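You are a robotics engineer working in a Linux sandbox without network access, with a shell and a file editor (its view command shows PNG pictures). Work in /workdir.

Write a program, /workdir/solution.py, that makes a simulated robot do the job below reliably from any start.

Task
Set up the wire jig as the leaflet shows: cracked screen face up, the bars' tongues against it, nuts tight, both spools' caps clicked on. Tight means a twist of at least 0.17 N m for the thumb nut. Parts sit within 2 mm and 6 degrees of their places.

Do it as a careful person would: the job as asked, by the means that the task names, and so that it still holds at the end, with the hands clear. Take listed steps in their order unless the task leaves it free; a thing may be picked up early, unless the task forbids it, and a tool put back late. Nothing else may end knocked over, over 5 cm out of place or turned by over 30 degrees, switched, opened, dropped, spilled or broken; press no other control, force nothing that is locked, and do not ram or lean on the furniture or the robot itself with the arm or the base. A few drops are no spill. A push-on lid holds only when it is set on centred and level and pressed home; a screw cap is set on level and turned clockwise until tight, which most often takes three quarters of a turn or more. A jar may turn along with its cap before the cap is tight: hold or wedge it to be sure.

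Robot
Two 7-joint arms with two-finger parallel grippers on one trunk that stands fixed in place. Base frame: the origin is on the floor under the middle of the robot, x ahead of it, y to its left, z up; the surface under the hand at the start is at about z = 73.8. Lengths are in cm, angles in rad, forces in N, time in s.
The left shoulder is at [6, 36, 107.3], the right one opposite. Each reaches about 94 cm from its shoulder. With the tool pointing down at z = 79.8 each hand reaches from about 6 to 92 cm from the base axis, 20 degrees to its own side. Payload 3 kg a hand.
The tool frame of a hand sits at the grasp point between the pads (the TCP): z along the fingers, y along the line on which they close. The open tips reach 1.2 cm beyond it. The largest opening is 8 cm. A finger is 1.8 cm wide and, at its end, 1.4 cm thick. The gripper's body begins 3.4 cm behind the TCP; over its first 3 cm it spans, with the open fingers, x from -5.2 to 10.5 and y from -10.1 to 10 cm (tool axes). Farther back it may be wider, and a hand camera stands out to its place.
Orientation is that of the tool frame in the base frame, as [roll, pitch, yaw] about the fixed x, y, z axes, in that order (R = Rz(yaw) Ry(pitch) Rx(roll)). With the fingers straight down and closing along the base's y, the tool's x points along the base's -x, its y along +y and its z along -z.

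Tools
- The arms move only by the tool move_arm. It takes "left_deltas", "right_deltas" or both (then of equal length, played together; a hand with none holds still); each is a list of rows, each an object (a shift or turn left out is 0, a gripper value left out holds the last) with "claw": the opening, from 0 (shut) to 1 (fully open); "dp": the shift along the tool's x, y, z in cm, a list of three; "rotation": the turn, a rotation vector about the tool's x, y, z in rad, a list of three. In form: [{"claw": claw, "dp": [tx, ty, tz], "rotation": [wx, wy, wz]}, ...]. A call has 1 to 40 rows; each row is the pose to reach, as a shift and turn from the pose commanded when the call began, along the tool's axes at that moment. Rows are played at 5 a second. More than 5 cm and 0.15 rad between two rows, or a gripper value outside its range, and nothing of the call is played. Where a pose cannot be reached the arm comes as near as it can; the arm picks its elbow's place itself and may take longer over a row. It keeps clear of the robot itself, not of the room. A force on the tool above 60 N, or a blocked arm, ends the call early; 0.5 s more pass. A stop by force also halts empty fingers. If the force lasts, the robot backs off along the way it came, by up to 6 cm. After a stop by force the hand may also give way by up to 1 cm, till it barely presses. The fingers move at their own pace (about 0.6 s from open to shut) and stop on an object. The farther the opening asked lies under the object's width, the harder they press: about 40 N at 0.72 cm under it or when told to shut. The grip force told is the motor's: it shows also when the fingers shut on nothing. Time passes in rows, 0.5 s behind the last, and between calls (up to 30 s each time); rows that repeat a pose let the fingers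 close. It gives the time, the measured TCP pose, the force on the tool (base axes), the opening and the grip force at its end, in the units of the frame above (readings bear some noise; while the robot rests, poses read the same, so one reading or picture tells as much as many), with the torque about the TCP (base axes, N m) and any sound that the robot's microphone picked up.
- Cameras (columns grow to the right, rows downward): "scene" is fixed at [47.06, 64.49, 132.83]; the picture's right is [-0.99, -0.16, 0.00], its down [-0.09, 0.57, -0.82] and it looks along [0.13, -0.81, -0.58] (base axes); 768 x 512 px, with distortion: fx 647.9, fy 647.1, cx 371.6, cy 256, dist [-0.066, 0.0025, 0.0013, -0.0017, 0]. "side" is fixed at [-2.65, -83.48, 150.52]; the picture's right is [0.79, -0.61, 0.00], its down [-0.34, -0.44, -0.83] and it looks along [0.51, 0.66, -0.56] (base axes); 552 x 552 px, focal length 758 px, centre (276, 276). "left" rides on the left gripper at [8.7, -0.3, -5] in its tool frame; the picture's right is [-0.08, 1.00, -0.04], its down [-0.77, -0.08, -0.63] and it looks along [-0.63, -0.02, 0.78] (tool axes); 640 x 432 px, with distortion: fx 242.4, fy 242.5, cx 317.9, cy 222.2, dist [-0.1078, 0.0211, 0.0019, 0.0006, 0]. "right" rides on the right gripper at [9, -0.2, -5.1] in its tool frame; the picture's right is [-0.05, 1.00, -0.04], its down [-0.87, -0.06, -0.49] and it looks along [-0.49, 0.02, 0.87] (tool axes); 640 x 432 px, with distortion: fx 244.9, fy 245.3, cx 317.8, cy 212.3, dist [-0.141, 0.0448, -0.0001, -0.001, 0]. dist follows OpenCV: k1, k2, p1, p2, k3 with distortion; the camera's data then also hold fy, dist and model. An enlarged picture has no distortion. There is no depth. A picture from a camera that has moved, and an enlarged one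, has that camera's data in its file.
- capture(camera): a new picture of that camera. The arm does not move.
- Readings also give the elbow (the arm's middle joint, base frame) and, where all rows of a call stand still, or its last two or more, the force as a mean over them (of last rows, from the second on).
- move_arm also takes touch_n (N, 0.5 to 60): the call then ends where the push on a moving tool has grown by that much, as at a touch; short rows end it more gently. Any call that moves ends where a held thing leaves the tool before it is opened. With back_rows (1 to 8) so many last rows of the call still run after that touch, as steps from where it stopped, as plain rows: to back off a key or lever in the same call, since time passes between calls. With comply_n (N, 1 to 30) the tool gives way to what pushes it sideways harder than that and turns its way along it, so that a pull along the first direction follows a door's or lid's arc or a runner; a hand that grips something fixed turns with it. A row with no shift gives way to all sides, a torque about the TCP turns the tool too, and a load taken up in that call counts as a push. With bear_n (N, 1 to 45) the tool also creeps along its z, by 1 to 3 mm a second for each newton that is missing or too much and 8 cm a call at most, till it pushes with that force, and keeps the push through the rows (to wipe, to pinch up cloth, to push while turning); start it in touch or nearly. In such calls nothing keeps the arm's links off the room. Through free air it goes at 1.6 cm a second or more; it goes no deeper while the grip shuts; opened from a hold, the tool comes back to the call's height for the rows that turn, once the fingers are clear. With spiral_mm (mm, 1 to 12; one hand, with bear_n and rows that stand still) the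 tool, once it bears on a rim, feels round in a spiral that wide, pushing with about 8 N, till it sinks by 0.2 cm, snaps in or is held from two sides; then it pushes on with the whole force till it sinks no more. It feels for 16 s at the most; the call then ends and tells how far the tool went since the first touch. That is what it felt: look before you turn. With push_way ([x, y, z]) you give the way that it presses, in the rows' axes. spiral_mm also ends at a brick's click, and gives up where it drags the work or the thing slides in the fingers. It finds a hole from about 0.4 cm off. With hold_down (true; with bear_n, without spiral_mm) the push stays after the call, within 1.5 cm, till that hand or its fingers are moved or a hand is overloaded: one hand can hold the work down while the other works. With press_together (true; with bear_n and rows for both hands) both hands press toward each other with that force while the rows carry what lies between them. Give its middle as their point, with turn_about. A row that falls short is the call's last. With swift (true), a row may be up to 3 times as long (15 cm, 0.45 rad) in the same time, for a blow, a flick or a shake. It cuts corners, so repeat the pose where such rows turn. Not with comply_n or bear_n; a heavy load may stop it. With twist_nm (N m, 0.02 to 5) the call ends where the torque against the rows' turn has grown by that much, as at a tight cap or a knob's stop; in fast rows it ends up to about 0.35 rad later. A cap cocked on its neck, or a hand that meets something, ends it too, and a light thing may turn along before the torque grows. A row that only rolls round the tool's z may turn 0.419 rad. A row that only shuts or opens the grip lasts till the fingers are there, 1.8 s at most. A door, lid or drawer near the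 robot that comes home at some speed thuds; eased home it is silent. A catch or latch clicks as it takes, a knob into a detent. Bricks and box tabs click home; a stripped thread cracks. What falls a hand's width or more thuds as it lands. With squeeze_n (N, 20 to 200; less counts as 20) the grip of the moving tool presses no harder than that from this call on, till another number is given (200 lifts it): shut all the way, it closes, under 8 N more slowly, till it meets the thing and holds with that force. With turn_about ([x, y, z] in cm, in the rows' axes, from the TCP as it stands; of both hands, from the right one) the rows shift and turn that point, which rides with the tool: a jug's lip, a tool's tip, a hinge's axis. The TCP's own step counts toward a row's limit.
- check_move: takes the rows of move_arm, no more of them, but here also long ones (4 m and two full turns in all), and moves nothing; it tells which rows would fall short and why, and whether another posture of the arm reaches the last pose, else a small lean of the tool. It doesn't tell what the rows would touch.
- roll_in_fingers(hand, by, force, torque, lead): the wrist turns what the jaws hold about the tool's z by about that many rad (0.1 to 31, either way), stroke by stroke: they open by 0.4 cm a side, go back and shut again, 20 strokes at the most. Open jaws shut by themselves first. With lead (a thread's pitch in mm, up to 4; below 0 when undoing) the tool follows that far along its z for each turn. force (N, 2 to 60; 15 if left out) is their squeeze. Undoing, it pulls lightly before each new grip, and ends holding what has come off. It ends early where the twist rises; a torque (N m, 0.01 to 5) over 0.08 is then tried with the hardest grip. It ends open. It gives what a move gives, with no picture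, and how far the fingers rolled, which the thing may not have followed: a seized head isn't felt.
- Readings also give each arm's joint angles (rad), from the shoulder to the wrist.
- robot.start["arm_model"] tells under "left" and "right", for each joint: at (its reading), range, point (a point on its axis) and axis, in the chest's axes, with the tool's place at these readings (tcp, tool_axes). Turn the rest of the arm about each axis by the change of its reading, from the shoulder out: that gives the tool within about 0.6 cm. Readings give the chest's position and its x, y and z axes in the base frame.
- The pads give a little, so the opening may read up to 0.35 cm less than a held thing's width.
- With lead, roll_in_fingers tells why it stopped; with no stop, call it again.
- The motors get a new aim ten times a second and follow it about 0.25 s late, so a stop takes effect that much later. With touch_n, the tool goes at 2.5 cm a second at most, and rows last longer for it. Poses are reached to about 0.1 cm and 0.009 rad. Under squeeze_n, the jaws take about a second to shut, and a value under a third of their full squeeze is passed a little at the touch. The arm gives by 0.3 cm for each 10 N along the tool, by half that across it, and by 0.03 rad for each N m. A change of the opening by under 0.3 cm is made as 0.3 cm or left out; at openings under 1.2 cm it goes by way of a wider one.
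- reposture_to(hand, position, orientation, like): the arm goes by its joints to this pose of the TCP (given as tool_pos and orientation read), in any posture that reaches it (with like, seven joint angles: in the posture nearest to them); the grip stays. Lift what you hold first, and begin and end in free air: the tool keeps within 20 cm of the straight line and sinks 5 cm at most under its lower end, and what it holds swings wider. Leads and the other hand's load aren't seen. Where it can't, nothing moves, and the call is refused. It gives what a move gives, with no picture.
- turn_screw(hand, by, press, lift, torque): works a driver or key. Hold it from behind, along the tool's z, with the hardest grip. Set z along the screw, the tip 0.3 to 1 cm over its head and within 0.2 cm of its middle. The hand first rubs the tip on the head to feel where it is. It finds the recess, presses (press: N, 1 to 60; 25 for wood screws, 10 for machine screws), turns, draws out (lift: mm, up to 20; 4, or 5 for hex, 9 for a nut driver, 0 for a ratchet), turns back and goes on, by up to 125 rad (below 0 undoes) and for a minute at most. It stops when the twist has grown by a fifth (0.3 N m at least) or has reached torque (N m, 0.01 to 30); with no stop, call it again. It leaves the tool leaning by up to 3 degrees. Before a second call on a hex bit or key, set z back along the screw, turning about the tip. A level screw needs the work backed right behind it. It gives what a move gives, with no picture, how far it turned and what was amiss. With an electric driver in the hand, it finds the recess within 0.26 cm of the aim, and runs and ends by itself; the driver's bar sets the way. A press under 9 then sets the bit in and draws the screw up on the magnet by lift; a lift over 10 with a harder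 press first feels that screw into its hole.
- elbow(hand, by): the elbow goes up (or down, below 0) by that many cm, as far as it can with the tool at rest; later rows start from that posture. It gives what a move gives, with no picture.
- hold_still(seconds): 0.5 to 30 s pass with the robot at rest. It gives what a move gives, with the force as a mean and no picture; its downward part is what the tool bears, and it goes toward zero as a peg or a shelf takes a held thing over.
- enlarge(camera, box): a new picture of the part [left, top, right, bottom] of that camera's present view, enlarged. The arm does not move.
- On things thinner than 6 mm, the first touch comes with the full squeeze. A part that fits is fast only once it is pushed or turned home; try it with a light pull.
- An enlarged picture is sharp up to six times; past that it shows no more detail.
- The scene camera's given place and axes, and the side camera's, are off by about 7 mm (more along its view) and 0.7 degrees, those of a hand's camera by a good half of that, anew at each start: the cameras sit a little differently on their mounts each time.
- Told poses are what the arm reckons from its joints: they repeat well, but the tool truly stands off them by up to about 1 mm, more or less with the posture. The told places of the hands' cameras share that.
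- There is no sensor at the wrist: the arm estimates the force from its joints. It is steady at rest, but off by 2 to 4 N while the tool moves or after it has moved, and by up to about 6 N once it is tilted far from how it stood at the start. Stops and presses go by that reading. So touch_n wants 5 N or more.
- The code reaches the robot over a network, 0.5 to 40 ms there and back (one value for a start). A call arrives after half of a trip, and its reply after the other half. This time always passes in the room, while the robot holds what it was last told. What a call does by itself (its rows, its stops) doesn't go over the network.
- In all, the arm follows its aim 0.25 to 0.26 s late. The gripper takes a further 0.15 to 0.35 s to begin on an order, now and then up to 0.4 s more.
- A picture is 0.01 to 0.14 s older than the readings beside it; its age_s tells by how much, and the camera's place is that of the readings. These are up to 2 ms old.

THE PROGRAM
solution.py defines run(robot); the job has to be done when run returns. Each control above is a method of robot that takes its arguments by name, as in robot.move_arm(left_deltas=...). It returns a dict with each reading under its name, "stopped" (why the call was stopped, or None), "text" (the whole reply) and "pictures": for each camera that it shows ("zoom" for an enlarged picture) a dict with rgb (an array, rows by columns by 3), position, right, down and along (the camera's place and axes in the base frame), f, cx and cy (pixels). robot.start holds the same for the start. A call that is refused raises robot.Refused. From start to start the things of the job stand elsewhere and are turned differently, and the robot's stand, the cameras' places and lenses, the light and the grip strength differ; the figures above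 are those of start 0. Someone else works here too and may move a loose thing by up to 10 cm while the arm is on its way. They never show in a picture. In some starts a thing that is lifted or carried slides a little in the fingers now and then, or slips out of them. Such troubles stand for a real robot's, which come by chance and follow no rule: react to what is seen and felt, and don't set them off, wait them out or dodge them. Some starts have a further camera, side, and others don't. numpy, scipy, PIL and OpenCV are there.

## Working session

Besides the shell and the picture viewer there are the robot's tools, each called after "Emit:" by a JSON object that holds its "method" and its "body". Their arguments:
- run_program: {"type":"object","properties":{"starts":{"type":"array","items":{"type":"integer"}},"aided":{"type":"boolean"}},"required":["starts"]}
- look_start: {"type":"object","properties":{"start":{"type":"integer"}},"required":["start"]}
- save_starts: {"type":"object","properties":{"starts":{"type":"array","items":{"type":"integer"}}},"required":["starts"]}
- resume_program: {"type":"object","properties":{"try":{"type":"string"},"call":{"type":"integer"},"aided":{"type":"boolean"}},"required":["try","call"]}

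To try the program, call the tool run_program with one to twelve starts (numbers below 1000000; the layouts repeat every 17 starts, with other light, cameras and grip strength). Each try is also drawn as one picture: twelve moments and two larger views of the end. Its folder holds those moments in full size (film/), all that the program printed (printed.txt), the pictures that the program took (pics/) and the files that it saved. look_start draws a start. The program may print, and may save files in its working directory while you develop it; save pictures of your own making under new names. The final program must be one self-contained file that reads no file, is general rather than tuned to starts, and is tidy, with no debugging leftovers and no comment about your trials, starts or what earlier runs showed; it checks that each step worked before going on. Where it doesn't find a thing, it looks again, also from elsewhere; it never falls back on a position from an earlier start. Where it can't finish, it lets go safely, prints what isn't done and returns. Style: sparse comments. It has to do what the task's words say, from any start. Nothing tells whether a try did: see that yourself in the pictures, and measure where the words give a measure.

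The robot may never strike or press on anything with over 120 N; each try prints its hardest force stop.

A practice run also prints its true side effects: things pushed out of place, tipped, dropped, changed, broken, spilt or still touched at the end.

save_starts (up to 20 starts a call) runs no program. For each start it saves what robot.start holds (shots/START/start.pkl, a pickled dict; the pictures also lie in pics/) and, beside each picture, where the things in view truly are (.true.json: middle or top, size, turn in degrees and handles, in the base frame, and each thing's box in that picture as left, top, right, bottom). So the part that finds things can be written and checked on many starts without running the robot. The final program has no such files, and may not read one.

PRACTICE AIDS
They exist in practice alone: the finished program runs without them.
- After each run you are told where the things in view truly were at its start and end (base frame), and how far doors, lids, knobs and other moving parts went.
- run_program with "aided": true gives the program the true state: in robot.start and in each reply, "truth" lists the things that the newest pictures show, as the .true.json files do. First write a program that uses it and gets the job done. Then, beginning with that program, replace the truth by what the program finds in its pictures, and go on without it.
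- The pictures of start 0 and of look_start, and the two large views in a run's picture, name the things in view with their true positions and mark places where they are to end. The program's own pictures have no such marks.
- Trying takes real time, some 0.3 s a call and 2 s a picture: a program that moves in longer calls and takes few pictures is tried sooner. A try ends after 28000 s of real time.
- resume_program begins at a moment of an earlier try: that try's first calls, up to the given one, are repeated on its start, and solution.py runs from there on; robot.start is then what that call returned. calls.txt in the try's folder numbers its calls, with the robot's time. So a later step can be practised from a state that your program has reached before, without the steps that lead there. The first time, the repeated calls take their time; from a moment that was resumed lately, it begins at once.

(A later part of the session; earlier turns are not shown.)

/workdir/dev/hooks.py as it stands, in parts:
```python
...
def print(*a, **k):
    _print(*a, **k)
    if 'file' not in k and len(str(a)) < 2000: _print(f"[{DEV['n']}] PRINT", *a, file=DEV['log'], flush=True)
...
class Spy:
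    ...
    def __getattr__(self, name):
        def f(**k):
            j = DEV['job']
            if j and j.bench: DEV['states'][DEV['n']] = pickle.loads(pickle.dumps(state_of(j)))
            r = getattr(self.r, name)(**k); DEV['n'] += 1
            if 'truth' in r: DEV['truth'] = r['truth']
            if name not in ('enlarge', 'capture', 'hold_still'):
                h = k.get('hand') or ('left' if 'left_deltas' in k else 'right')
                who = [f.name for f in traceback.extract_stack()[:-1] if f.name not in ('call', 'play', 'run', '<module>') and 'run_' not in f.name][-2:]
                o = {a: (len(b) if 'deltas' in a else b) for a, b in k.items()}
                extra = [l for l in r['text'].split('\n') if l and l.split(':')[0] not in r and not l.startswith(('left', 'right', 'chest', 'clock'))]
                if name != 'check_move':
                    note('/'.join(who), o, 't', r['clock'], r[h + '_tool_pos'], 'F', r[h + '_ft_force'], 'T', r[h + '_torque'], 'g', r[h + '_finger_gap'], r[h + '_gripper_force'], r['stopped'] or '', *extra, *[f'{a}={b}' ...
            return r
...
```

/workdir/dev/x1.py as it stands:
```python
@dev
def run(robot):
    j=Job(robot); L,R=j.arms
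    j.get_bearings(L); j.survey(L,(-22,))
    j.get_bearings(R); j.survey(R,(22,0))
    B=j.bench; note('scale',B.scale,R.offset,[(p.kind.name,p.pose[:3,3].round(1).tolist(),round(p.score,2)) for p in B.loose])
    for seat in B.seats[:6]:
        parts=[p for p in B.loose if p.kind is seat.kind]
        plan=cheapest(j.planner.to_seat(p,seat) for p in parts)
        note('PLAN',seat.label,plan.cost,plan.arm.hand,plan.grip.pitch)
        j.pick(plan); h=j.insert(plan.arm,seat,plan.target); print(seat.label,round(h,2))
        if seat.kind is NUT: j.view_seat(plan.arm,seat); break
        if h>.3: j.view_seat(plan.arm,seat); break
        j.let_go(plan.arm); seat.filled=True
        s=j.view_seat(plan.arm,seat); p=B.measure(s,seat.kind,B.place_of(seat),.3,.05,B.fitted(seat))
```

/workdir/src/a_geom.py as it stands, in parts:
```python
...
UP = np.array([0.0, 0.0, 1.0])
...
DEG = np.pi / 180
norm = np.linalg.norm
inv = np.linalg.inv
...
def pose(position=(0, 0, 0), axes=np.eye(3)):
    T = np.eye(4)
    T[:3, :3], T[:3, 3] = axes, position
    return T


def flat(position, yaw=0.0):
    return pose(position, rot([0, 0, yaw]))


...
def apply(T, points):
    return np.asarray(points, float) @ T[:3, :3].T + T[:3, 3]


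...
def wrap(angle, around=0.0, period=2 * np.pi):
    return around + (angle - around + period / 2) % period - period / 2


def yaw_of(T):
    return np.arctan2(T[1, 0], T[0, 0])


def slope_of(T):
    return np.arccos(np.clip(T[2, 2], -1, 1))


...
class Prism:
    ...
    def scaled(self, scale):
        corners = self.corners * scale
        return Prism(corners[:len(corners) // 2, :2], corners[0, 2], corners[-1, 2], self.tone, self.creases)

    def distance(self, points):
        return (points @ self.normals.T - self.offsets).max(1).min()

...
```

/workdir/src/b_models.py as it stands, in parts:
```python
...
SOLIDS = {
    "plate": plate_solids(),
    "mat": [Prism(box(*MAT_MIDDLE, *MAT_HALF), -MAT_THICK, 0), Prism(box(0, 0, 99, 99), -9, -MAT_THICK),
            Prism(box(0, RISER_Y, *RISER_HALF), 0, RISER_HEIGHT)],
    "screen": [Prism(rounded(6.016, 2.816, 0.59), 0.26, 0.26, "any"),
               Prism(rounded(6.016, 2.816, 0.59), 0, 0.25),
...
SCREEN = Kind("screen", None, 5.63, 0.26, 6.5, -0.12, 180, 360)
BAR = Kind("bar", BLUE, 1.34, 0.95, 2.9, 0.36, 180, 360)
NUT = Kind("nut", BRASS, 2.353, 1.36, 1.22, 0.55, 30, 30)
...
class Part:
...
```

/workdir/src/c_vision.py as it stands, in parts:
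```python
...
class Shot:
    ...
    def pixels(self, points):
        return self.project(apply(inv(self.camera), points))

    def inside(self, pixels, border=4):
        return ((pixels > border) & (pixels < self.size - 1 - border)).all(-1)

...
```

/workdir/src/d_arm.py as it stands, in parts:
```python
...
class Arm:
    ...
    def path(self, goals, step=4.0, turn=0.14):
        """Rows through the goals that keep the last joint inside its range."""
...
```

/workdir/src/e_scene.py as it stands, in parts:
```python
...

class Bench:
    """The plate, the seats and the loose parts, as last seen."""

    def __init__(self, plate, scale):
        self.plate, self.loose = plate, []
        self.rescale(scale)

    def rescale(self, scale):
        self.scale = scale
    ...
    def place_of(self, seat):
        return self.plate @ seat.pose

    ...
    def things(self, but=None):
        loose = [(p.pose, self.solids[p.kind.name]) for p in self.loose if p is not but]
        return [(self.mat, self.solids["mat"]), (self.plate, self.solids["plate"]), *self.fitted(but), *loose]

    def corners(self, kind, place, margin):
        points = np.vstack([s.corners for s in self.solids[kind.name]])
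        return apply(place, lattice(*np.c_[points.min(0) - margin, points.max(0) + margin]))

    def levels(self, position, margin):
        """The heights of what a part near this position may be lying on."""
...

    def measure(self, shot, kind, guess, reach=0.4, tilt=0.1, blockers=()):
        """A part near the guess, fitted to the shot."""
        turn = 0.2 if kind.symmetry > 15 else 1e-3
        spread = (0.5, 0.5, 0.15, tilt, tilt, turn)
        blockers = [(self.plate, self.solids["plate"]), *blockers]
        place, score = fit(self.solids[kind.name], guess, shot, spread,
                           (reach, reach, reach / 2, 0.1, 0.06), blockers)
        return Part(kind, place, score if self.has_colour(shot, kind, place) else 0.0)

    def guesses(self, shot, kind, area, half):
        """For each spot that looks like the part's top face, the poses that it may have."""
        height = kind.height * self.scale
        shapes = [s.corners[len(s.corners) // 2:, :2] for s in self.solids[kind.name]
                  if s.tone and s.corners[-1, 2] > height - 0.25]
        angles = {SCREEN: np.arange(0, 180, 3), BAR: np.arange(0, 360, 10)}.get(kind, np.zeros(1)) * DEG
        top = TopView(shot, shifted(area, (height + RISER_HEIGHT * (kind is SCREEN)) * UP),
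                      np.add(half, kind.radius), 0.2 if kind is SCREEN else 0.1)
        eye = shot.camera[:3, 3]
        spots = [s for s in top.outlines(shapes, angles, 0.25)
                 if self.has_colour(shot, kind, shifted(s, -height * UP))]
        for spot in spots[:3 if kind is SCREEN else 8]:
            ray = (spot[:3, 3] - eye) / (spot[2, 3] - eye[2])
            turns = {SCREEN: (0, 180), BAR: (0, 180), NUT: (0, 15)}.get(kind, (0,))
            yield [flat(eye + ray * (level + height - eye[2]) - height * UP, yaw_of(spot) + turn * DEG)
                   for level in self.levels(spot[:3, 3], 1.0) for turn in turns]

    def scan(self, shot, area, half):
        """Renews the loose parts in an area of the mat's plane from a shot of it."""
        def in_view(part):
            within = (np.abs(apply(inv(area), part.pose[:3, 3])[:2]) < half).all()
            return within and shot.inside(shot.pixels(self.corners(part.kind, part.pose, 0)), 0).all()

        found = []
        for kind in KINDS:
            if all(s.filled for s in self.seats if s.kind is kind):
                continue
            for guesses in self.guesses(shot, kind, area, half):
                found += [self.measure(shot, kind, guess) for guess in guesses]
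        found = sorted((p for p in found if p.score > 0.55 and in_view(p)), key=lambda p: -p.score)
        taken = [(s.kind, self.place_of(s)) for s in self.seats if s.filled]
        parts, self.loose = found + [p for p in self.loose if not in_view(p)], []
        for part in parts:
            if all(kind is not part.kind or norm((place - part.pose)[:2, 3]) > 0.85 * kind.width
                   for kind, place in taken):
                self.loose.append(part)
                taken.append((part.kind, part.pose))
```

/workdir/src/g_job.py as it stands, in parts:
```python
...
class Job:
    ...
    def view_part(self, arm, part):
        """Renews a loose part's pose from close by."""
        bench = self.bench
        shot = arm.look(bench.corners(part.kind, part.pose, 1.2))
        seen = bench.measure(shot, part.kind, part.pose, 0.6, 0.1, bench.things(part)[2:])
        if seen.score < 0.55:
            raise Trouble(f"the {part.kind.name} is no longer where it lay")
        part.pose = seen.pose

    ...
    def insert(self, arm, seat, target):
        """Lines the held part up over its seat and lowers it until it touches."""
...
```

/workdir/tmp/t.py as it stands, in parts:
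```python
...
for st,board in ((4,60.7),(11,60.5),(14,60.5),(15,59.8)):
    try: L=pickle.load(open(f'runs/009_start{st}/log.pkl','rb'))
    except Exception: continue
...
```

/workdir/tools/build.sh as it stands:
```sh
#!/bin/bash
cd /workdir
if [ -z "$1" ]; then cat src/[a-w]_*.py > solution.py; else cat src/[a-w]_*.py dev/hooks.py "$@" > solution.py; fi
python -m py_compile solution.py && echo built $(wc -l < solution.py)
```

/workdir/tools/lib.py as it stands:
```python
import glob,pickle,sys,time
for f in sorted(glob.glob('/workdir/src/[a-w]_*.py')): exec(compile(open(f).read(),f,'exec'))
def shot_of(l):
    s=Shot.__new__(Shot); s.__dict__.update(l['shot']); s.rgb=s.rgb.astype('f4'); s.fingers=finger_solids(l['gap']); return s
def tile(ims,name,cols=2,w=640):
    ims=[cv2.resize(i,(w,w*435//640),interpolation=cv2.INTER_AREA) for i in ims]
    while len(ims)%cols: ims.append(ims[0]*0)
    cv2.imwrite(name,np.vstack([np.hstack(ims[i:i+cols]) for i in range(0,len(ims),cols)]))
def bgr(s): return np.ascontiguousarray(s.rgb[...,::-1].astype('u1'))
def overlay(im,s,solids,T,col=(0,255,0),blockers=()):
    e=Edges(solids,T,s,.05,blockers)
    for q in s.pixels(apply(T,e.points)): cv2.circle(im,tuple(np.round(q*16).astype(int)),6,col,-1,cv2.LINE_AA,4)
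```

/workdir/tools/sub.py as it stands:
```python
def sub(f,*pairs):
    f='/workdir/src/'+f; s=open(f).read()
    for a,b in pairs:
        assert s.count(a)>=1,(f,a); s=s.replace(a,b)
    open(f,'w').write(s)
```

```bash
cd /workdir && cat > tools/show.py <<'EOF'
# usage: show.py run cols n1 n2 ...  -> tmp/a.png with fit overlays
exec(open('/workdir/tools/lib.py').read())
run=glob.glob(f'/workdir/runs/*{sys.argv[1]}')[0]; cols=int(sys.argv[2]); S,F=pickle.load(open(run+'/log.pkl','rb')); ims=[]
for a in sys.argv[3:]:
    n=int(a.rstrip('r')); l=min(S,key=lambda l:abs(l['n']-n)); s=shot_of(l); im=bgr(s); fs=[f for f in F if f[0]==l['n'] and f[1]] if not a.endswith('r') else []
    bl=[]
    for (_,name,g,T,sc,scale),c in zip(fs,[(0,255,0),(0,255,255),(255,0,255),(255,255,0)]*9):
        sol=[q.scaled(scale) for q in SOLIDS[name[0]]]; overlay(im,s,sol,T,c,bl if name[0]=='plate' else ()); bl.append((T,sol))
    cv2.putText(im,str(l['n']),(5,20),0,.7,(0,0,255),2); ims.append(im)
tile(ims,'/workdir/tmp/a.png',cols,640 if cols<3 else 480 if cols==3 else 380)
EOF
sed -i "s/o = {a: (len(b) if 'deltas' in a else b) for a, b in k.items()}/o = h[0].upper() + ' '.join(str(len(b)) if 'deltas' in a else f'{a}={b}' for a, b in k.items() if a != 'hand')/; s/r\[h + '_torque'\], 'g'/r[h + '_torque'][2], 'g'/" dev/hooks.py
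cut -c1-230 runs/010_start0/dev.txt | tail -42
```

```text
[53] PLAN cracked screen 0.8861529098521626 right 0
[54] travel/move {'right_deltas': 13} t 96.5 [53.97, 0.56, 79.62] F [0.0, 1.9, 0.8] T [-0.24, 0.08, 0.07] g 7.97 0.1 
[56]    fit ['screen'] 1.00 [54.055  0.556 75.079] d [-0.017 -0.016  0.103] r [-0.   0.6 -0. ]
[57] pick/move {'right_deltas': 1} t 98.8 [54.0, 0.52, 78.2] F [-0.8, 1.8, 1.5] T [-0.27, -0.04, 0.01] g 6.59 0.0 
[58] pick/feel {'right_deltas': 6, 'touch_n': 8} t 100.5 [54.01, 0.5, 76.21] F [-0.1, 1.4, 0.9] T [-0.17, 0.06, -0.05] g 6.59 0.1 
[59] pick/set_gap {'right_deltas': 2, 'squeeze_n': 20} t 102.2 [53.99, 0.49, 76.2] F [-0.1, 1.5, 1.1] T [-0.15, 0.04, -0.02] g 5.6 19.0 
[60] travel/move {'right_deltas': 7} t 104.1 [69.21, -2.48, 78.37] F [-0.6, 1.1, 2.3] T [-0.03, -0.02, 0.06] g 5.6 18.9 
[62]    fit ['screen'] 0.93 [69.28 -2.38 77.1 ] d [0.032 0.032 0.008] r [0. 0. 0.]
[62]    fit ['plate'] 0.81 [69.268 -2.405 75.718] d [ 0.023 -0.014 -0.02 ] r [ 0.1 -0.   0.1]
[63] settle/move {'right_deltas': 1} t 106.0 [69.23, -2.47, 77.65] F [-0.9, 0.7, 1.2] T [-0.05, 0.02, 0.02] g 5.6 18.3 
[64] settle/move {'right_deltas': 2} t 106.9 [69.19, -2.55, 77.72] F [-1.3, 1.7, -0.4] T [-0.08, 0.06, -0.12] g 5.6 18.4 
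[66]    fit ['screen'] 0.91 [69.237 -2.452 76.564] d [ 0.001  0.003 -0.003] r [ 0. -0. -0.]
[66]    fit ['plate'] 0.81 [69.252 -2.402 75.711] d [-0.016  0.003 -0.007] r [ 0. -0. -0.]
[67] insert/feel {'right_deltas': 5, 'touch_n': 6} t 109.6 [69.2, -2.5, 77.28] F [-0.8, 0.7, 2.0] T [-0.01, 0.05, 0.01] g 5.6 18.6 stopped in row 5 (right hand): the force on the tool changed by as much as was asked; the commanded
[67] PRINT cracked screen 0.08
[68] let_go/set_gap {'right_deltas': 2} t 110.9 [69.2, -2.5, 77.28] F [-0.8, 0.7, 1.9] T [-0.03, 0.07, 0.0] g 6.5 0.0 
[69] let_go/move {'right_deltas': 1} t 111.8 [69.17, -2.56, 80.81] F [-1.7, 0.4, 3.0] T [0.08, -0.19, 0.01] g 6.5 0.0 
[71]    fit ['plate'] 0.87 [69.261 -2.412 75.713] d [ 0.009 -0.011  0.002] r [ 0.  -0.1  0.1]
[71]    fit ['screen'] 0.99 [69.261 -2.428 76.115] d [-0.    -0.016  0.029] r [ 0.2 -0.   0.1]
[71] PLAN far left bar 1.996973771709877 left 0
[72] park/move {'right_deltas': 20} t 119.1 [39.88, -48.06, 107.88] F [-1.0, 2.5, 1.5] T [-0.16, 0.1, 0.04] g 6.5 0.1 
[73] travel/move {'left_deltas': 17} t 123.4 [72.85, 12.54, 79.43] F [1.3, -1.5, 1.1] T [0.23, 0.0, -0.18] g 4.29 0.2 
[75]    fit ['bar'] 0.59 [73.036 12.876 74.005] d [ 0.27   0.346 -0.321] r [1.5 3.8 2. ]
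[76] pick/move {'left_deltas': 1} t 125.7 [73.03, 12.9, 77.51] F [0.7, -1.7, 0.8] T [0.31, 0.1, -0.07] g 2.21 0.1 
[77] pick/feel {'left_deltas': 5, 'touch_n': 8} t 127.2 [73.02, 12.94, 75.61] F [1.7, -3.0, 2.2] T [0.3, 0.12, -0.05] g 2.21 0.0 
[78] pick/set_gap {'left_deltas': 2, 'squeeze_n': 20} t 128.8 [73.02, 12.94, 75.61] F [1.7, -2.7, 1.9] T [0.31, 0.13, -0.05] g 1.31 18.2 
[79] travel/move {'left_deltas': 21} t 133.5 [72.85, 6.09, 80.6] F [0.0, -0.9, 1.9] T [0.03, -0.03, 0.1] g 1.31 18.3 
[81]    fit ['bar'] 0.27 [72.946  6.196 79.058] d [0.054 0.059 0.046] r [-6.6  1.   0.4]
[81] Traceback (most recent call last):
  File "solution.py", line 1099, in g
    try: f(robot)
         ~^^^^^^^
  File "solution.py", line 1113, in run
    j.pick(plan); h=j.insert(plan.arm,seat,plan.target); print(seat.label,round(h,2))
                    ~~~~~~~~^^^^^^^^^^^^^^^^^^^^^^^^^^^
  File "solution.py", line 1029, in insert
    self.view_seat(arm, seat)
    ~~~~~~~~~~~~~~^^^^^^^^^^^
  File "solution.py", line 978, in view_seat
    raise Trouble(f"the {held.kind.name} is not seen in the hand")
<run_path>.Trouble: the bar is not seen in the hand
```

```bash
cd /workdir && python tools/show.py 010_start0 2 66 71 75 81; grep -E "scale|feel" runs/010_start0/dev.txt | cut -c1-900 | head -3; python - <<'EOF'
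import json,glob
f=sorted(glob.glob('/workdir/runs/010_start0/pics/*'))[-4:]; print(f)
EOF
```

```text
[21] get_bearings/feel {'left_deltas': 25, 'touch_n': 6} t 36.4 [64.04, 3.47, 76.97] F [0.8, -1.3, 2.3] T [-0.05, 0.05, -0.02] g 0.0 28.1 stopped in row 14 (left hand): the force on the tool changed by as much as was asked; the commanded pose now lies on the row's line, as far along as the tool got
[44] get_bearings/feel {'right_deltas': 26, 'touch_n': 6} t 80.3 [62.48, -6.4, 76.97] F [-0.5, 0.6, 1.5] T [-0.03, 0.06, 0.13] g 0.0 31.2 stopped in row 14 (right hand): the force on the tool changed by as much as was asked; the commanded pose now lies on the row's line, as far along as the tool got
[53] scale 1.0055849501782177 [0.032 0.056 0.01 ] [('bar', [72.8, 12.5, 74.3], 0.6), ('screen', [54.1, 0.6, 75.0], 1.0), ('spool', [57.9, -15.5, 74.4], 0.85), ('nut', [61.8, -22.5, 74.1], 0.87), ('nut', [69.4, -28.0, 74.4], 0.79), ('nut', [73.9, -21.7, 74.4], 0.77), ('nut', [60.6, -30.1, 74.4], 0.76), ('cap', [45.1, -25.1, 74.3], 0.96), ('cap', [48.4, -20.6, 74.4], 0.91), ('spool', [53.9, -25.7, 74.3], 0.76), ('bar', [81.7, 12.8, 74.3], 0.89), ('bar', [74.3, 13.5, 74.2], 0.87), ('bar', [65.7, 20.4, 74.2], 0.65), ('bar', [60.5, 19.2, 74.2], 0.95), ('bar', [64.5, 19.9, 74.2], 0.89), ('bar', [60.8, 20.3, 74.2], 0.8)]
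['/workdir/runs/010_start0/pics/092_zoom.json', '/workdir/runs/010_start0/pics/092_zoom.png', '/workdir/runs/010_start0/pics/100_zoom.json', '/workdir/runs/010_start0/pics/100_zoom.png']
```

View /workdir/tmp/a.png

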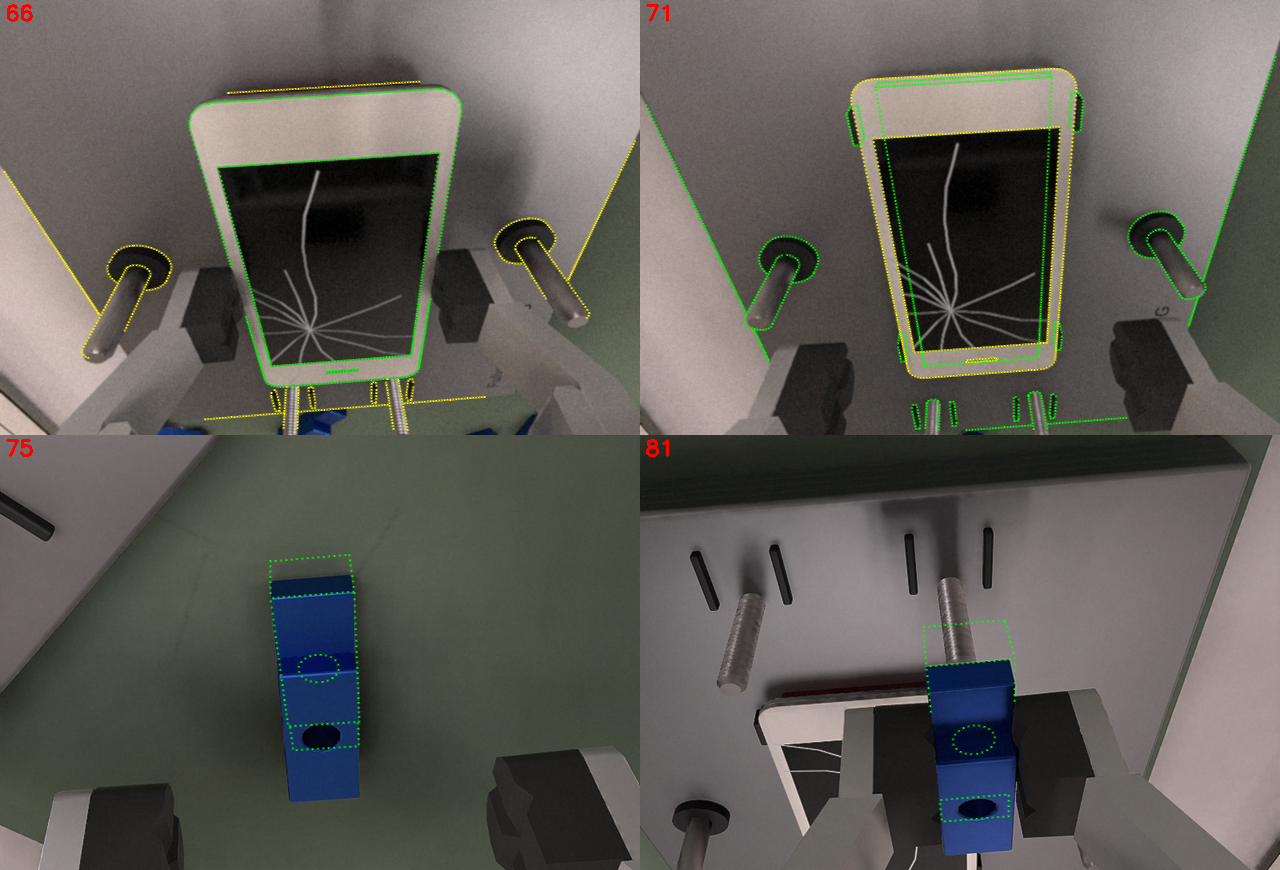

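```bash
cd /workdir && python - <<'EOF'
import sys; sys.path.insert(0,'/workdir/tools')
from sub import sub
sub('e_scene.py',("""        taken = [(s.kind, self.place_of(s)) for s in self.seats if s.filled]
        parts, self.loose = found + [p for p in self.loose if not in_view(p)], []
        for part in parts:
            if all(kind is not part.kind or norm((place - part.pose)[:2, 3]) > 0.85 * kind.width
                   for kind, place in taken):
                self.loose.append(part)
                taken.append((part.kind, part.pose))
""","""        seated = [Part(s.kind, self.place_of(s)) for s in self.seats if s.filled]
        parts, self.loose = found + [p for p in self.loose if not in_view(p)], []
        for part in parts:
            if not any(self.same(part, other) for other in seated + self.loose):
                self.loose.append(part)

    def same(self, part, other):
        solids = [s for s in self.solids[part.kind.name] if s.solid]
        middles = apply(inv(other.pose) @ part.pose, [s.corners.mean(0) for s in solids])
        middles[:, 2] = solids[-1].corners[:, 2].mean()
        return part.kind is other.kind and min(s.distance(middles) for s in solids) < 0.2
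"""))
sub('g_job.py',("if seen.score < 0.55:","if seen.score < 0.65:"))
EOF
tools/build.sh dev/x1.py
```

```text
built 1121
```

Emit:
{"method": "run_program", "body": {"starts": [0], "aided": true}}

```text
start 0: the program ran to its end; ended at 123 s after 75 calls; force stops 0; side effects: none; picture: runs/011_start0/film.png
truly, at the start (base frame, cm): cracked screen middle [54.0, 0.6, 75.2], turned -33.0 degrees; clamp bar middle [82.3, 12.9, 74.7], turned -179.0 degrees; clamp bar middle [73.7, 13.2, 74.9], turned 36.0 degrees; clamp bar middle [65.0, 20.2, 74.9], turned -156.0 degrees; clamp bar middle [60.6, 19.9, 74.9], turned -107.0 degrees; wire spool middle [57.9, -15.6, 75.0], turned -37.0 degrees; wire spool middle [53.9, -25.8, 75.0], turned 82.0 degrees; thumb nut middle [73.9, -21.7, 75.1], turned -139.0 degrees; thumb nut middle [69.4, -28.1, 75.1], turned -37.0 degrees; thumb nut middle [61.3, -22.5, 75.1], turned -10.0 degrees; thumb nut middle [60.6, -30.1, 75.1], turned -59.0 degrees; spindle cap middle [48.4, -20.6, 75.2], turned -31.0 degrees; spindle cap middle [45.2, -25.0, 75.2], turned 158.0 degrees; jig board middle [63.2, -1.4, 74.4], turned -99.0 degrees; wire jig plate middle [69.2, -2.4, 76.4], turned -99.0 degrees; spray cap middle [63.7, -52.3, 75.2], turned 26.0 degrees
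truly, at the end (base frame, cm): cracked screen middle [69.2, -2.4, 76.3], turned -9.0 degrees; clamp bar middle [82.3, 12.9, 74.7], turned -179.0 degrees; clamp bar middle [73.7, 13.2, 74.9], turned 36.0 degrees; clamp bar middle [65.0, 20.2, 74.9], turned -156.0 degrees; clamp bar middle [60.6, 19.9, 74.9], turned -107.0 degrees; wire spool middle [57.9, -15.6, 75.0], turned -37.0 degrees; wire spool middle [53.9, -25.8, 75.0], turned 82.0 degrees; thumb nut middle [73.9, -21.7, 75.1], turned -139.0 degrees; thumb nut middle [69.4, -28.1, 75.1], turned -37.0 degrees; thumb nut middle [61.3, -22.5, 75.1], turned -10.0 degrees; thumb nut middle [60.6, -30.1, 75.1], turned -59.0 degrees; spindle cap middle [48.4, -20.6, 75.2], turned -31.0 degrees; spindle cap middle [45.2, -25.0, 75.2], turned 158.0 degrees; wire jig plate middle [69.2, -2.4, 76.3], turned -99.0 degrees; jig board middle [63.3, -1.4, 74.4], turned -99.0 degrees; swab tube middle [74.7, 39.0, 78.6], turned 75.0 degrees
cracked screen 0.09
Traceback (most recent call last):
  File "solution.py", line 1103, in g
    try: f(robot)
         ~^^^^^^^
  File "solution.py", line 1117, in run
    j.pick(plan); h=j.insert(plan.arm,seat,plan.target); print(seat.label,round(h,2))
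    ~~~~~~^^^^^^
  File "solution.py", line 997, in pick
    self.view_part(arm, part)
    ~~~~~~~~~~~~~~^^^^^^^^^^^
  File "solution.py", line 967, in view_part
    raise Trouble(f"the {part.kind.name} is no longer where it lay")
<run_path>.Trouble: the bar is no longer where it lay
```

```bash
cd /workdir && grep -E "scale|fit \['bar" runs/011_start0/dev.txt | cut -c1-900; python - <<'EOF'
import pickle
S,F=pickle.load(open('/workdir/runs/011_start0/log.pkl','rb')); print([(l['n'],l['hand'][0]) for l in S])
EOF
python tools/show.py 011_start0 2 25 26 75 13
```

```text
[53] scale 1.005226556332799 [0.018 0.033 0.003] [('bar', [72.8, 12.5, 74.3], 0.58), ('screen', [54.1, 0.5, 75.0], 1.0), ('spool', [57.9, -15.6, 74.4], 0.84), ('nut', [61.8, -22.5, 74.2], 0.87), ('nut', [60.7, -30.1, 74.4], 0.83), ('nut', [69.4, -28.0, 74.4], 0.81), ('nut', [74.0, -21.6, 74.4], 0.78), ('cap', [48.3, -20.6, 74.4], 0.96), ('cap', [45.1, -25.1, 74.4], 0.96), ('spool', [53.9, -25.7, 74.4], 0.74), ('bar', [82.0, 12.8, 73.8], 0.9), ('bar', [65.7, 20.4, 74.2], 0.68), ('bar', [60.5, 19.3, 74.2], 0.96)]
[75]    fit ['bar'] 0.44 [73.132 12.835 73.898] d [ 0.332  0.286 -0.417] r [-0.9  2.1  0.6]
[(4, 'l'), (7, 'l'), (10, 'l'), (13, 'l'), (16, 'l'), (19, 'l'), (25, 'l'), (26, 'l'), (30, 'r'), (33, 'r'), (36, 'r'), (39, 'r'), (42, 'r'), (48, 'r'), (49, 'r'), (52, 'r'), (53, 'r'), (56, 'r'), (62, 'r'), (66, 'r'), (71, 'r'), (75, 'l')]
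```

View /workdir/tmp/a.png

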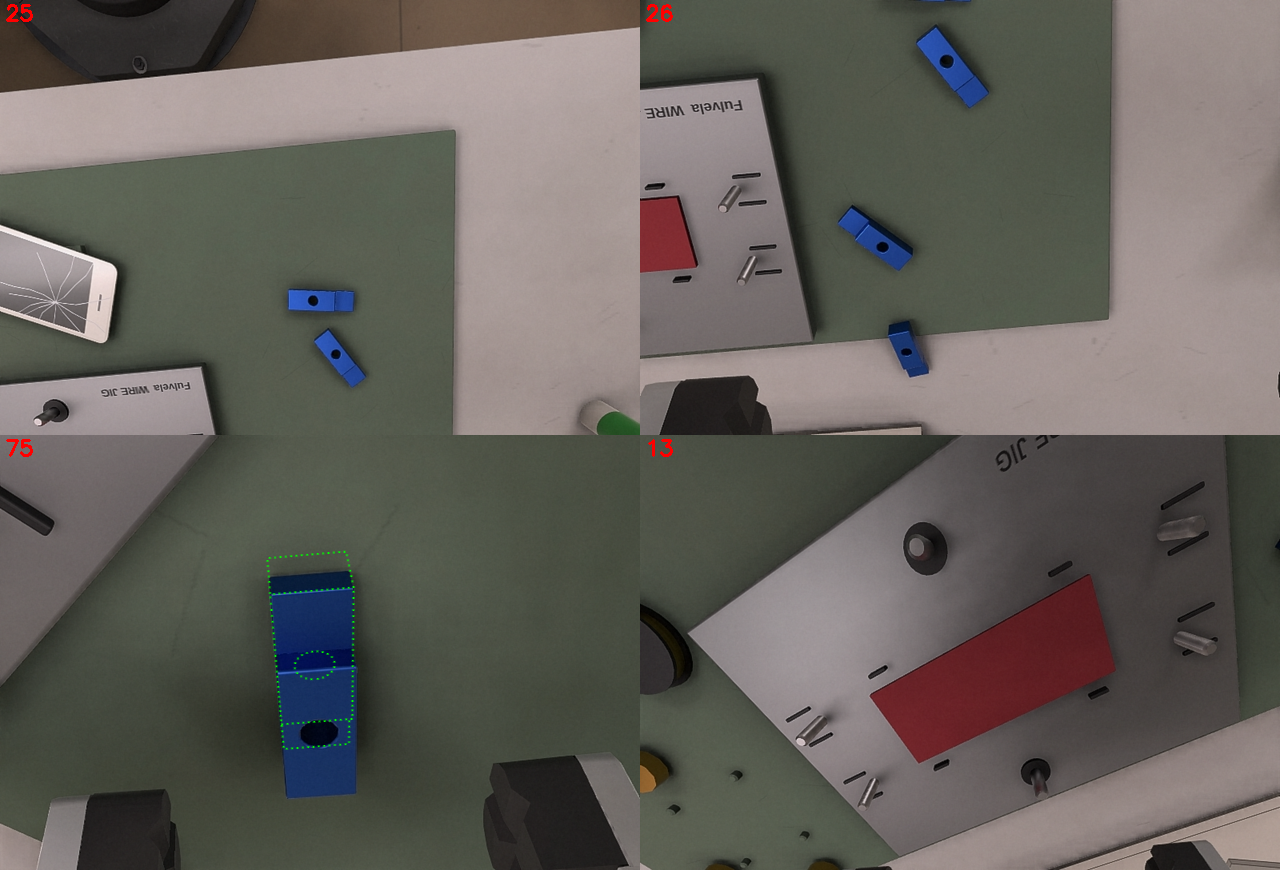

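```bash
cd /workdir && python - <<'EOF'
import sys; sys.path.insert(0,'/workdir/tools')
from sub import sub
sub('e_scene.py',("""            turns = {SCREEN: (0, 180), BAR: (0, 180), NUT: (0, 15)}.get(kind, (0,))
            yield [flat(eye + ray * (level + height - eye[2]) - height * UP, yaw_of(spot) + turn * DEG)
                   for level in self.levels(spot[:3, 3], 1.0) for turn in turns]
""","""            for level in self.levels(spot[:3, 3], 1.0):
                place = flat(eye + ray * (level + height - eye[2]) - height * UP, yaw_of(spot))
                yield from (place @ flat((x, 0, 0), turn * DEG) for x, turn in LOOK_ALIKES.get(kind, [(0, 0)]))
"""),
('''"""For each spot that looks like the part's top face, the poses that it may have."""''','''"""The poses that a part may have where the shot shows something like its top face."""'''),
("""            for guesses in self.guesses(shot, kind, area, half):
                found += [self.measure(shot, kind, guess) for guess in guesses]
        found = sorted((p for p in found if p.score > 0.55 and in_view(p)), key=lambda p: -p.score)
""","""            found += [self.measure(shot, kind, guess) for guess in self.guesses(shot, kind, area, half)]
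        found = [p for p in found if p.score > 0.55 and in_view(p, 1.0)]
        found += [p for p in self.loose if not in_view(p, 0.0) or any(self.same(p, other) for other in found)]
"""),
("""        parts, self.loose = found + [p for p in self.loose if not in_view(p)], []
        for part in parts:
""","""        self.loose = []
        for part in sorted(found, key=lambda p: -p.score):
"""),
("""        def in_view(part):
            within = (np.abs(apply(inv(area), part.pose[:3, 3])[:2]) < half).all()
            return within and shot.inside(shot.pixels(self.corners(part.kind, part.pose, 0)), 0).all()
""","""        def in_view(part, grace):
            within = (np.abs(apply(inv(area), part.pose[:3, 3])[:2]) < np.add(half, grace)).all()
            return within and shot.inside(shot.pixels(self.corners(part.kind, part.pose, 0)), -15 * grace).all()
"""),
("class Bench:","""LOOK_ALIKES = {SCREEN: [(0, 0), (0, 180)], NUT: [(0, 0), (0, 15)],
               BAR: [(x, turn) for x in (-1.2, 0, 1.2) for turn in (0, 180)]}


class Bench:"""))
EOF
cat > tmp/s.py <<'EOF'
exec(open('tools/lib.py').read())
sys.path.insert(0,'tools'); from truths import things
np.set_printoptions(suppress=True,linewidth=200,precision=2)
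NM={'screen':'cracked screen','bar':'clamp bar','nut':'thumb nut','spool':'wire spool','cap':'spindle cap'}
S,F=pickle.load(open('runs/011_start0/log.pkl','rb')); st=pickle.load(open('runs/011_start0/state.pkl','rb'))[50]
T=things(0); ims=[]
for n,xy in {25:(-22,-15),26:(-22,3),48:(22,-15),49:(22,3),52:(0,-15),53:(0,3)}.items():
    B=Bench(st['plate'],st['scale']); s=shot_of([l for l in S if l['n']==n][0]); t0=time.time(); B.scan(s,B.mat@pose([*xy,0]),(16,11)); o=[]; im=bgr(s)
    for p in sorted(B.loose,key=lambda p:p.kind.name):
        overlay(im,s,B.solids[p.kind.name],p.pose)
        c=apply(p.pose,[.56*(p.kind is BAR),0,p.kind.height/2]); t=min((t for t in T if t['name']==NM[p.kind.name]),key=lambda t:norm(c-t['centre']))
        o.append(f"{p.kind.name} {p.score:.2f} e{norm(c-t['centre']):.2f} t{slope_of(p.pose)/DEG:.0f}"+(f" y{wrap(yaw_of(p.pose)-t['yaw']*DEG)/DEG:.0f}" if p.kind.symmetry>30 else ''))
    print(n,round(time.time()-t0,1),'s',' | '.join(o)); ims.append(im)
tile([ims[i] for i in(1,2,3,5)],'tmp/a.png')
EOF
python tmp/s.py
```

```text
25 1.4 s bar 0.95 e0.28 t6 y-179 | bar 0.89 e0.26 t2 y180
26 1.6 s bar 0.90 e0.61 t9 y-179 | bar 0.87 e0.26 t2 y-180 | bar 0.81 e0.26 t7 y-180
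48 1.1 s cap 0.96 e0.08 t2 | cap 0.96 e0.07 t7 | nut 0.88 e0.42 t18 | nut 0.87 e0.44 t16 | spool 0.74 e0.06 t2 | spool 0.60 e0.35 t11
49 1.0 s nut 0.87 e0.43 t16 | nut 0.83 e0.06 t1 | nut 0.81 e0.08 t1 | nut 0.78 e0.12 t0
52 1.1 s screen 1.00 e0.10 t1 y-90 | spool 0.84 e0.07 t1
53 1.6 s bar 0.94 e0.22 t2 y180
```

View /workdir/tmp/a.png

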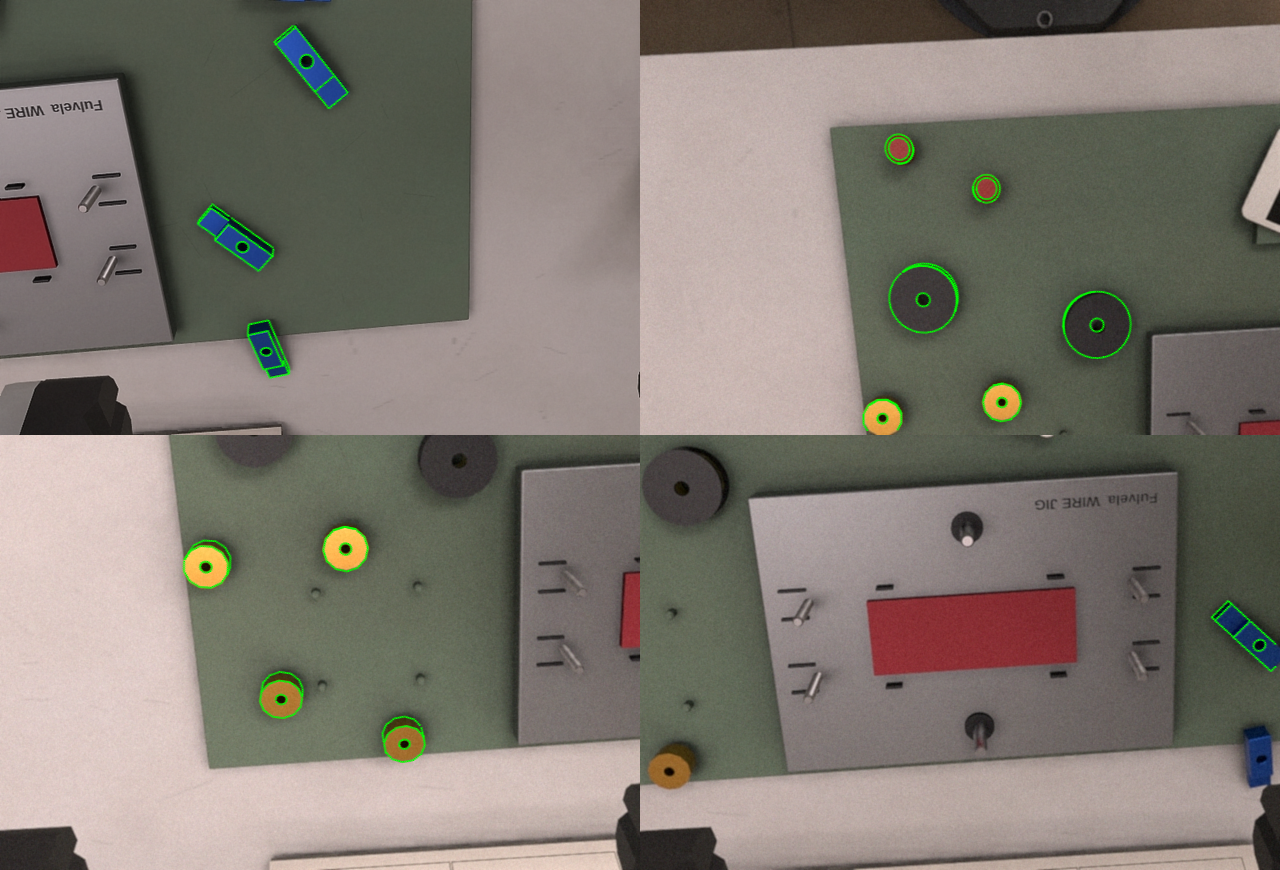

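```bash
cd /workdir && python - <<'EOF'
import sys; sys.path.insert(0,'/workdir/tools')
from sub import sub
sub('e_scene.py',("reach=0.4, tilt=0.1, blockers","reach=0.4, tilt=0.01, blockers"),("(0.5, 0.5, 0.15, tilt, tilt, turn)","(0.5, 0.5, 0.04 + tilt, tilt, tilt, turn)"))
sub('g_job.py',("        seen = bench.measure(shot, part.kind, part.pose, 0.6, 0.1, bench.things(part)[2:])",
"""        uneven = len(bench.levels(part.pose[:3, 3], part.kind.radius)) > 1
        seen = bench.measure(shot, part.kind, part.pose, 0.6, 0.1 if uneven else 0.01, bench.things(part)[2:])"""))
EOF
python tmp/s.py; tools/build.sh dev/x1.py
```

```text
25 1.5 s bar 0.80 e0.11 t0 y-179 | bar 0.69 e0.11 t0 y179
26 1.7 s bar 0.86 e0.11 t0 y180 | bar 0.63 e0.11 t0 y179 | bar 0.60 e0.64 t0 y-176
48 1.1 s cap 0.97 e0.08 t0 | cap 0.80 e0.09 t0 | nut 0.75 e0.10 t0 | nut 0.69 e0.10 t0 | spool 0.81 e0.07 t0 | spool 0.70 e0.05 t0
49 1.0 s nut 0.81 e0.10 t0 | nut 0.80 e0.10 t0 | nut 0.78 e0.15 t0 | nut 0.75 e0.10 t0
52 1.1 s screen 1.00 e0.08 t0 y-90 | spool 0.82 e0.05 t0
53 1.6 s bar 0.92 e0.13 t0 y-180
built 1126
```

Emit:
{"method": "run_program", "body": {"starts": [0], "aided": true}}

```text
start 0: the program ran to its end; ended at 198 s after 125 calls; force stops 0; side effects: none; picture: runs/012_start0/film.png
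truly, at the start (base frame, cm): cracked screen middle [54.0, 0.6, 75.2], turned -33.0 degrees; clamp bar middle [82.3, 12.9, 74.7], turned -179.0 degrees; clamp bar middle [73.7, 13.2, 74.9], turned 36.0 degrees; clamp bar middle [65.0, 20.2, 74.9], turned -156.0 degrees; clamp bar middle [60.6, 19.9, 74.9], turned -107.0 degrees; wire spool middle [57.9, -15.6, 75.0], turned -37.0 degrees; wire spool middle [53.9, -25.8, 75.0], turned 82.0 degrees; thumb nut middle [73.9, -21.7, 75.1], turned -139.0 degrees; thumb nut middle [69.4, -28.1, 75.1], turned -37.0 degrees; thumb nut middle [61.3, -22.5, 75.1], turned -10.0 degrees; thumb nut middle [60.6, -30.1, 75.1], turned -59.0 degrees; spindle cap middle [48.4, -20.6, 75.2], turned -31.0 degrees; spindle cap middle [45.2, -25.0, 75.2], turned 158.0 degrees; jig board middle [63.2, -1.4, 74.4], turned -99.0 degrees; wire jig plate middle [69.2, -2.4, 76.4], turned -99.0 degrees; spray cap middle [63.7, -52.3, 75.2], turned 26.0 degrees
truly, at the end (base frame, cm): cracked screen middle [69.2, -2.4, 76.3], turned -9.0 degrees; clamp bar middle [82.3, 12.9, 74.7], turned -179.0 degrees; clamp bar middle [72.8, 5.6, 76.2], turned 81.0 degrees; clamp bar middle [68.3, 6.2, 76.2], turned 81.0 degrees; clamp bar middle [70.1, -11.1, 76.2], turned -99.0 degrees; wire spool middle [57.9, -15.6, 75.0], turned -37.0 degrees; wire spool middle [53.9, -25.8, 75.0], turned 82.0 degrees; thumb nut middle [73.9, -21.7, 75.1], turned -139.0 degrees; thumb nut middle [69.4, -28.1, 75.1], turned -37.0 degrees; thumb nut middle [61.3, -22.5, 75.1], turned -10.0 degrees; thumb nut middle [60.6, -30.1, 75.1], turned -59.0 degrees; spindle cap middle [48.4, -20.6, 75.2], turned -31.0 degrees; spindle cap middle [45.2, -25.0, 75.2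], turned 158.0 degrees; wire jig plate middle [69.2, -2.4, 76.3], turned -99.0 degrees; jig board middle [63.3, -1.4, 74.4], turned -99.0 degrees; wire jig leaflet middle [95.0, -11.7, 87.8], turned -100.0 degrees
cracked screen 0.07
far left bar 0.09
near left bar 0.03
far right bar 0.0
Traceback (most recent call last):
  File "solution.py", line 1108, in g
    try: f(robot)
         ~^^^^^^^
  File "solution.py", line 1121, in run
    note('PLAN',seat.label,plan.cost,plan.arm.hand,plan.grip.pitch)
                                     ^^^^^^^^^^^^^
AttributeError: 'NoneType' object has no attribute 'hand'
```

```bash
cd /workdir && awk -F'[][]' '$2>=73 && $2<=125' runs/012_start0/dev.txt | grep -vE "park|set_gap|travel|let_go|pick/" | cut -c1-125; python tools/show.py 012_start0 2 75 85 90 120
```

```text
[74]    fit ['bar'] 0.83 [74.133 13.549 74.302] d [-0.143 -0.002 -0.047] r [-0.3  0.8  0.1]
[80]    fit ['bar'] 0.78 [72.829  6.099 79.108] d [0.002 0.056 0.124] r [ 0.1 -0.   0.5]
[80]    fit ['plate'] 0.87 [69.247 -2.402 75.78 ] d [0.03  0.014 0.036] r [ 0.  -0.   0.2]
[81] settle/move L1 t 132.2 [72.89, 5.95, 79.97] F [-0.1, -1.9, 0.8] T -0.01 g 1.34 19.6 
[83]    fit ['bar'] 0.78 [72.891  6.134 78.54 ] d [-0.001  0.027  0.019] r [0.1 0.1 0. ]
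[83]    fit ['plate'] 0.81 [69.247 -2.386 75.764] d [-0.     0.016 -0.015] r [ 0. -0. -0.]
[84] insert/feel L16 touch_n=6 t 137.1 [72.83, 5.96, 77.22] F [0.5, -2.6, 1.2] T 0.1 g 1.34 19.0 stopped in row 16 (left hand
[84] PRINT far left bar 0.09
[88]    fit ['plate'] 0.45 [69.386 -2.353 75.806] d [0.139 0.033 0.042] r [-0.1  0.   0.9]
[88]    fit ['bar'] 0.84 [72.809  5.909 75.521] d [-0.074 -0.307 -0.285] r [-0.8  1.5 -0.7]
[88] PLAN near left bar 1.6543837187791282 left 0
[91]    fit ['bar'] 0.97 [64.537 20.003 74.344] d [0.036 0.061 0.011] r [ 0.2 -0.5  0.6]
[97]    fit ['bar'] 0.86 [68.399  6.964 79.153] d [-0.012  0.096 -0.018] r [ 2.2  0.1 -0.3]
[97]    fit ['plate'] 0.81 [69.247 -2.394 75.776] d [-0.139 -0.041 -0.03 ] r [ 0.  -0.  -0.8]
[98] settle/move L1 t 157.2 [68.44, 6.85, 80.19] F [-0.3, -2.0, 1.5] T 0.02 g 1.31 19.0 
[99] settle/move L2 t 158.2 [68.48, 6.77, 80.21] F [0.4, -1.3, 2.8] T -0.08 g 1.31 19.2 
[100] settle/move L2 t 159.1 [68.44, 6.82, 80.18] F [0.5, -3.3, 1.2] T 0.0 g 1.31 19.1 
[102]    fit ['bar'] 0.82 [68.421  6.854 78.603] d [-0.003  0.004  0.003] r [ 0.  -0.1 -0.1]
[102]    fit ['plate'] 0.76 [69.245 -2.4   75.769] d [-0.002 -0.006 -0.007] r [ 0.  -0.1  0. ]
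[103] insert/feel L16 touch_n=6 t 164.1 [68.41, 6.78, 77.42] F [0.5, -2.7, 3.5] T 0.0 g 1.31 19.4 stopped in row 16 (left han
[103] PRINT near left bar 0.03
[107]    fit ['plate'] 0.70 [69.26  -2.371 75.801] d [0.015 0.029 0.033] r [ 0.1  0.1 -0.1]
[107]    fit ['bar'] 0.79 [68.4    6.503 75.512] d [-0.059 -0.347 -0.289] r [-0.9  0.1  0.5]
[107] PLAN far right bar 2.1561589366436316 right 0
[111]    fit ['bar'] 0.80 [60.439 19.348 74.364] d [-0.012  0.03   0.034] r [ 0.3 -0.2 -0.2]
[117]    fit ['bar'] 0.71 [ 69.917 -11.599  79.105] d [-0.001  0.032  0.067] r [-0.4  0.3 -0.1]
[117]    fit ['plate'] 0.84 [69.21  -2.429 75.757] d [-0.05  -0.058 -0.044] r [ 0.1 -0.1 -0.2]
[118] settle/move R1 t 190.3 [69.97, -11.7, 80.13] F [-0.9, 2.6, 2.0] T 0.01 g 1.34 17.6 
[120]    fit ['bar'] 0.67 [ 69.963 -11.615  78.55 ] d [ 0.004  0.017 -0.006] r [0.2 0.  0.1]
[120]    fit ['plate'] 0.80 [69.229 -2.41  75.791] d [0.02  0.018 0.033] r [ 0.1 -0.1  0. ]
[121] insert/feel R16 touch_n=6 t 195.4 [69.96, -11.68, 77.33] F [-0.2, 2.8, 1.6] T 0.14 g 1.34 17.9 stopped in row 16 (right
[121] PRINT far right bar 0.0
[125]    fit ['plate'] 0.81 [69.234 -2.421 75.781] d [ 0.005 -0.011 -0.009] r [ 0.  -0.1 -0.1]
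[125]    fit ['bar'] 0.72 [ 69.956 -11.724  75.861] d [-0.039 -0.079  0.079] r [-0.4  0.9 -0.2]
[125] Traceback (most recent call last):
```

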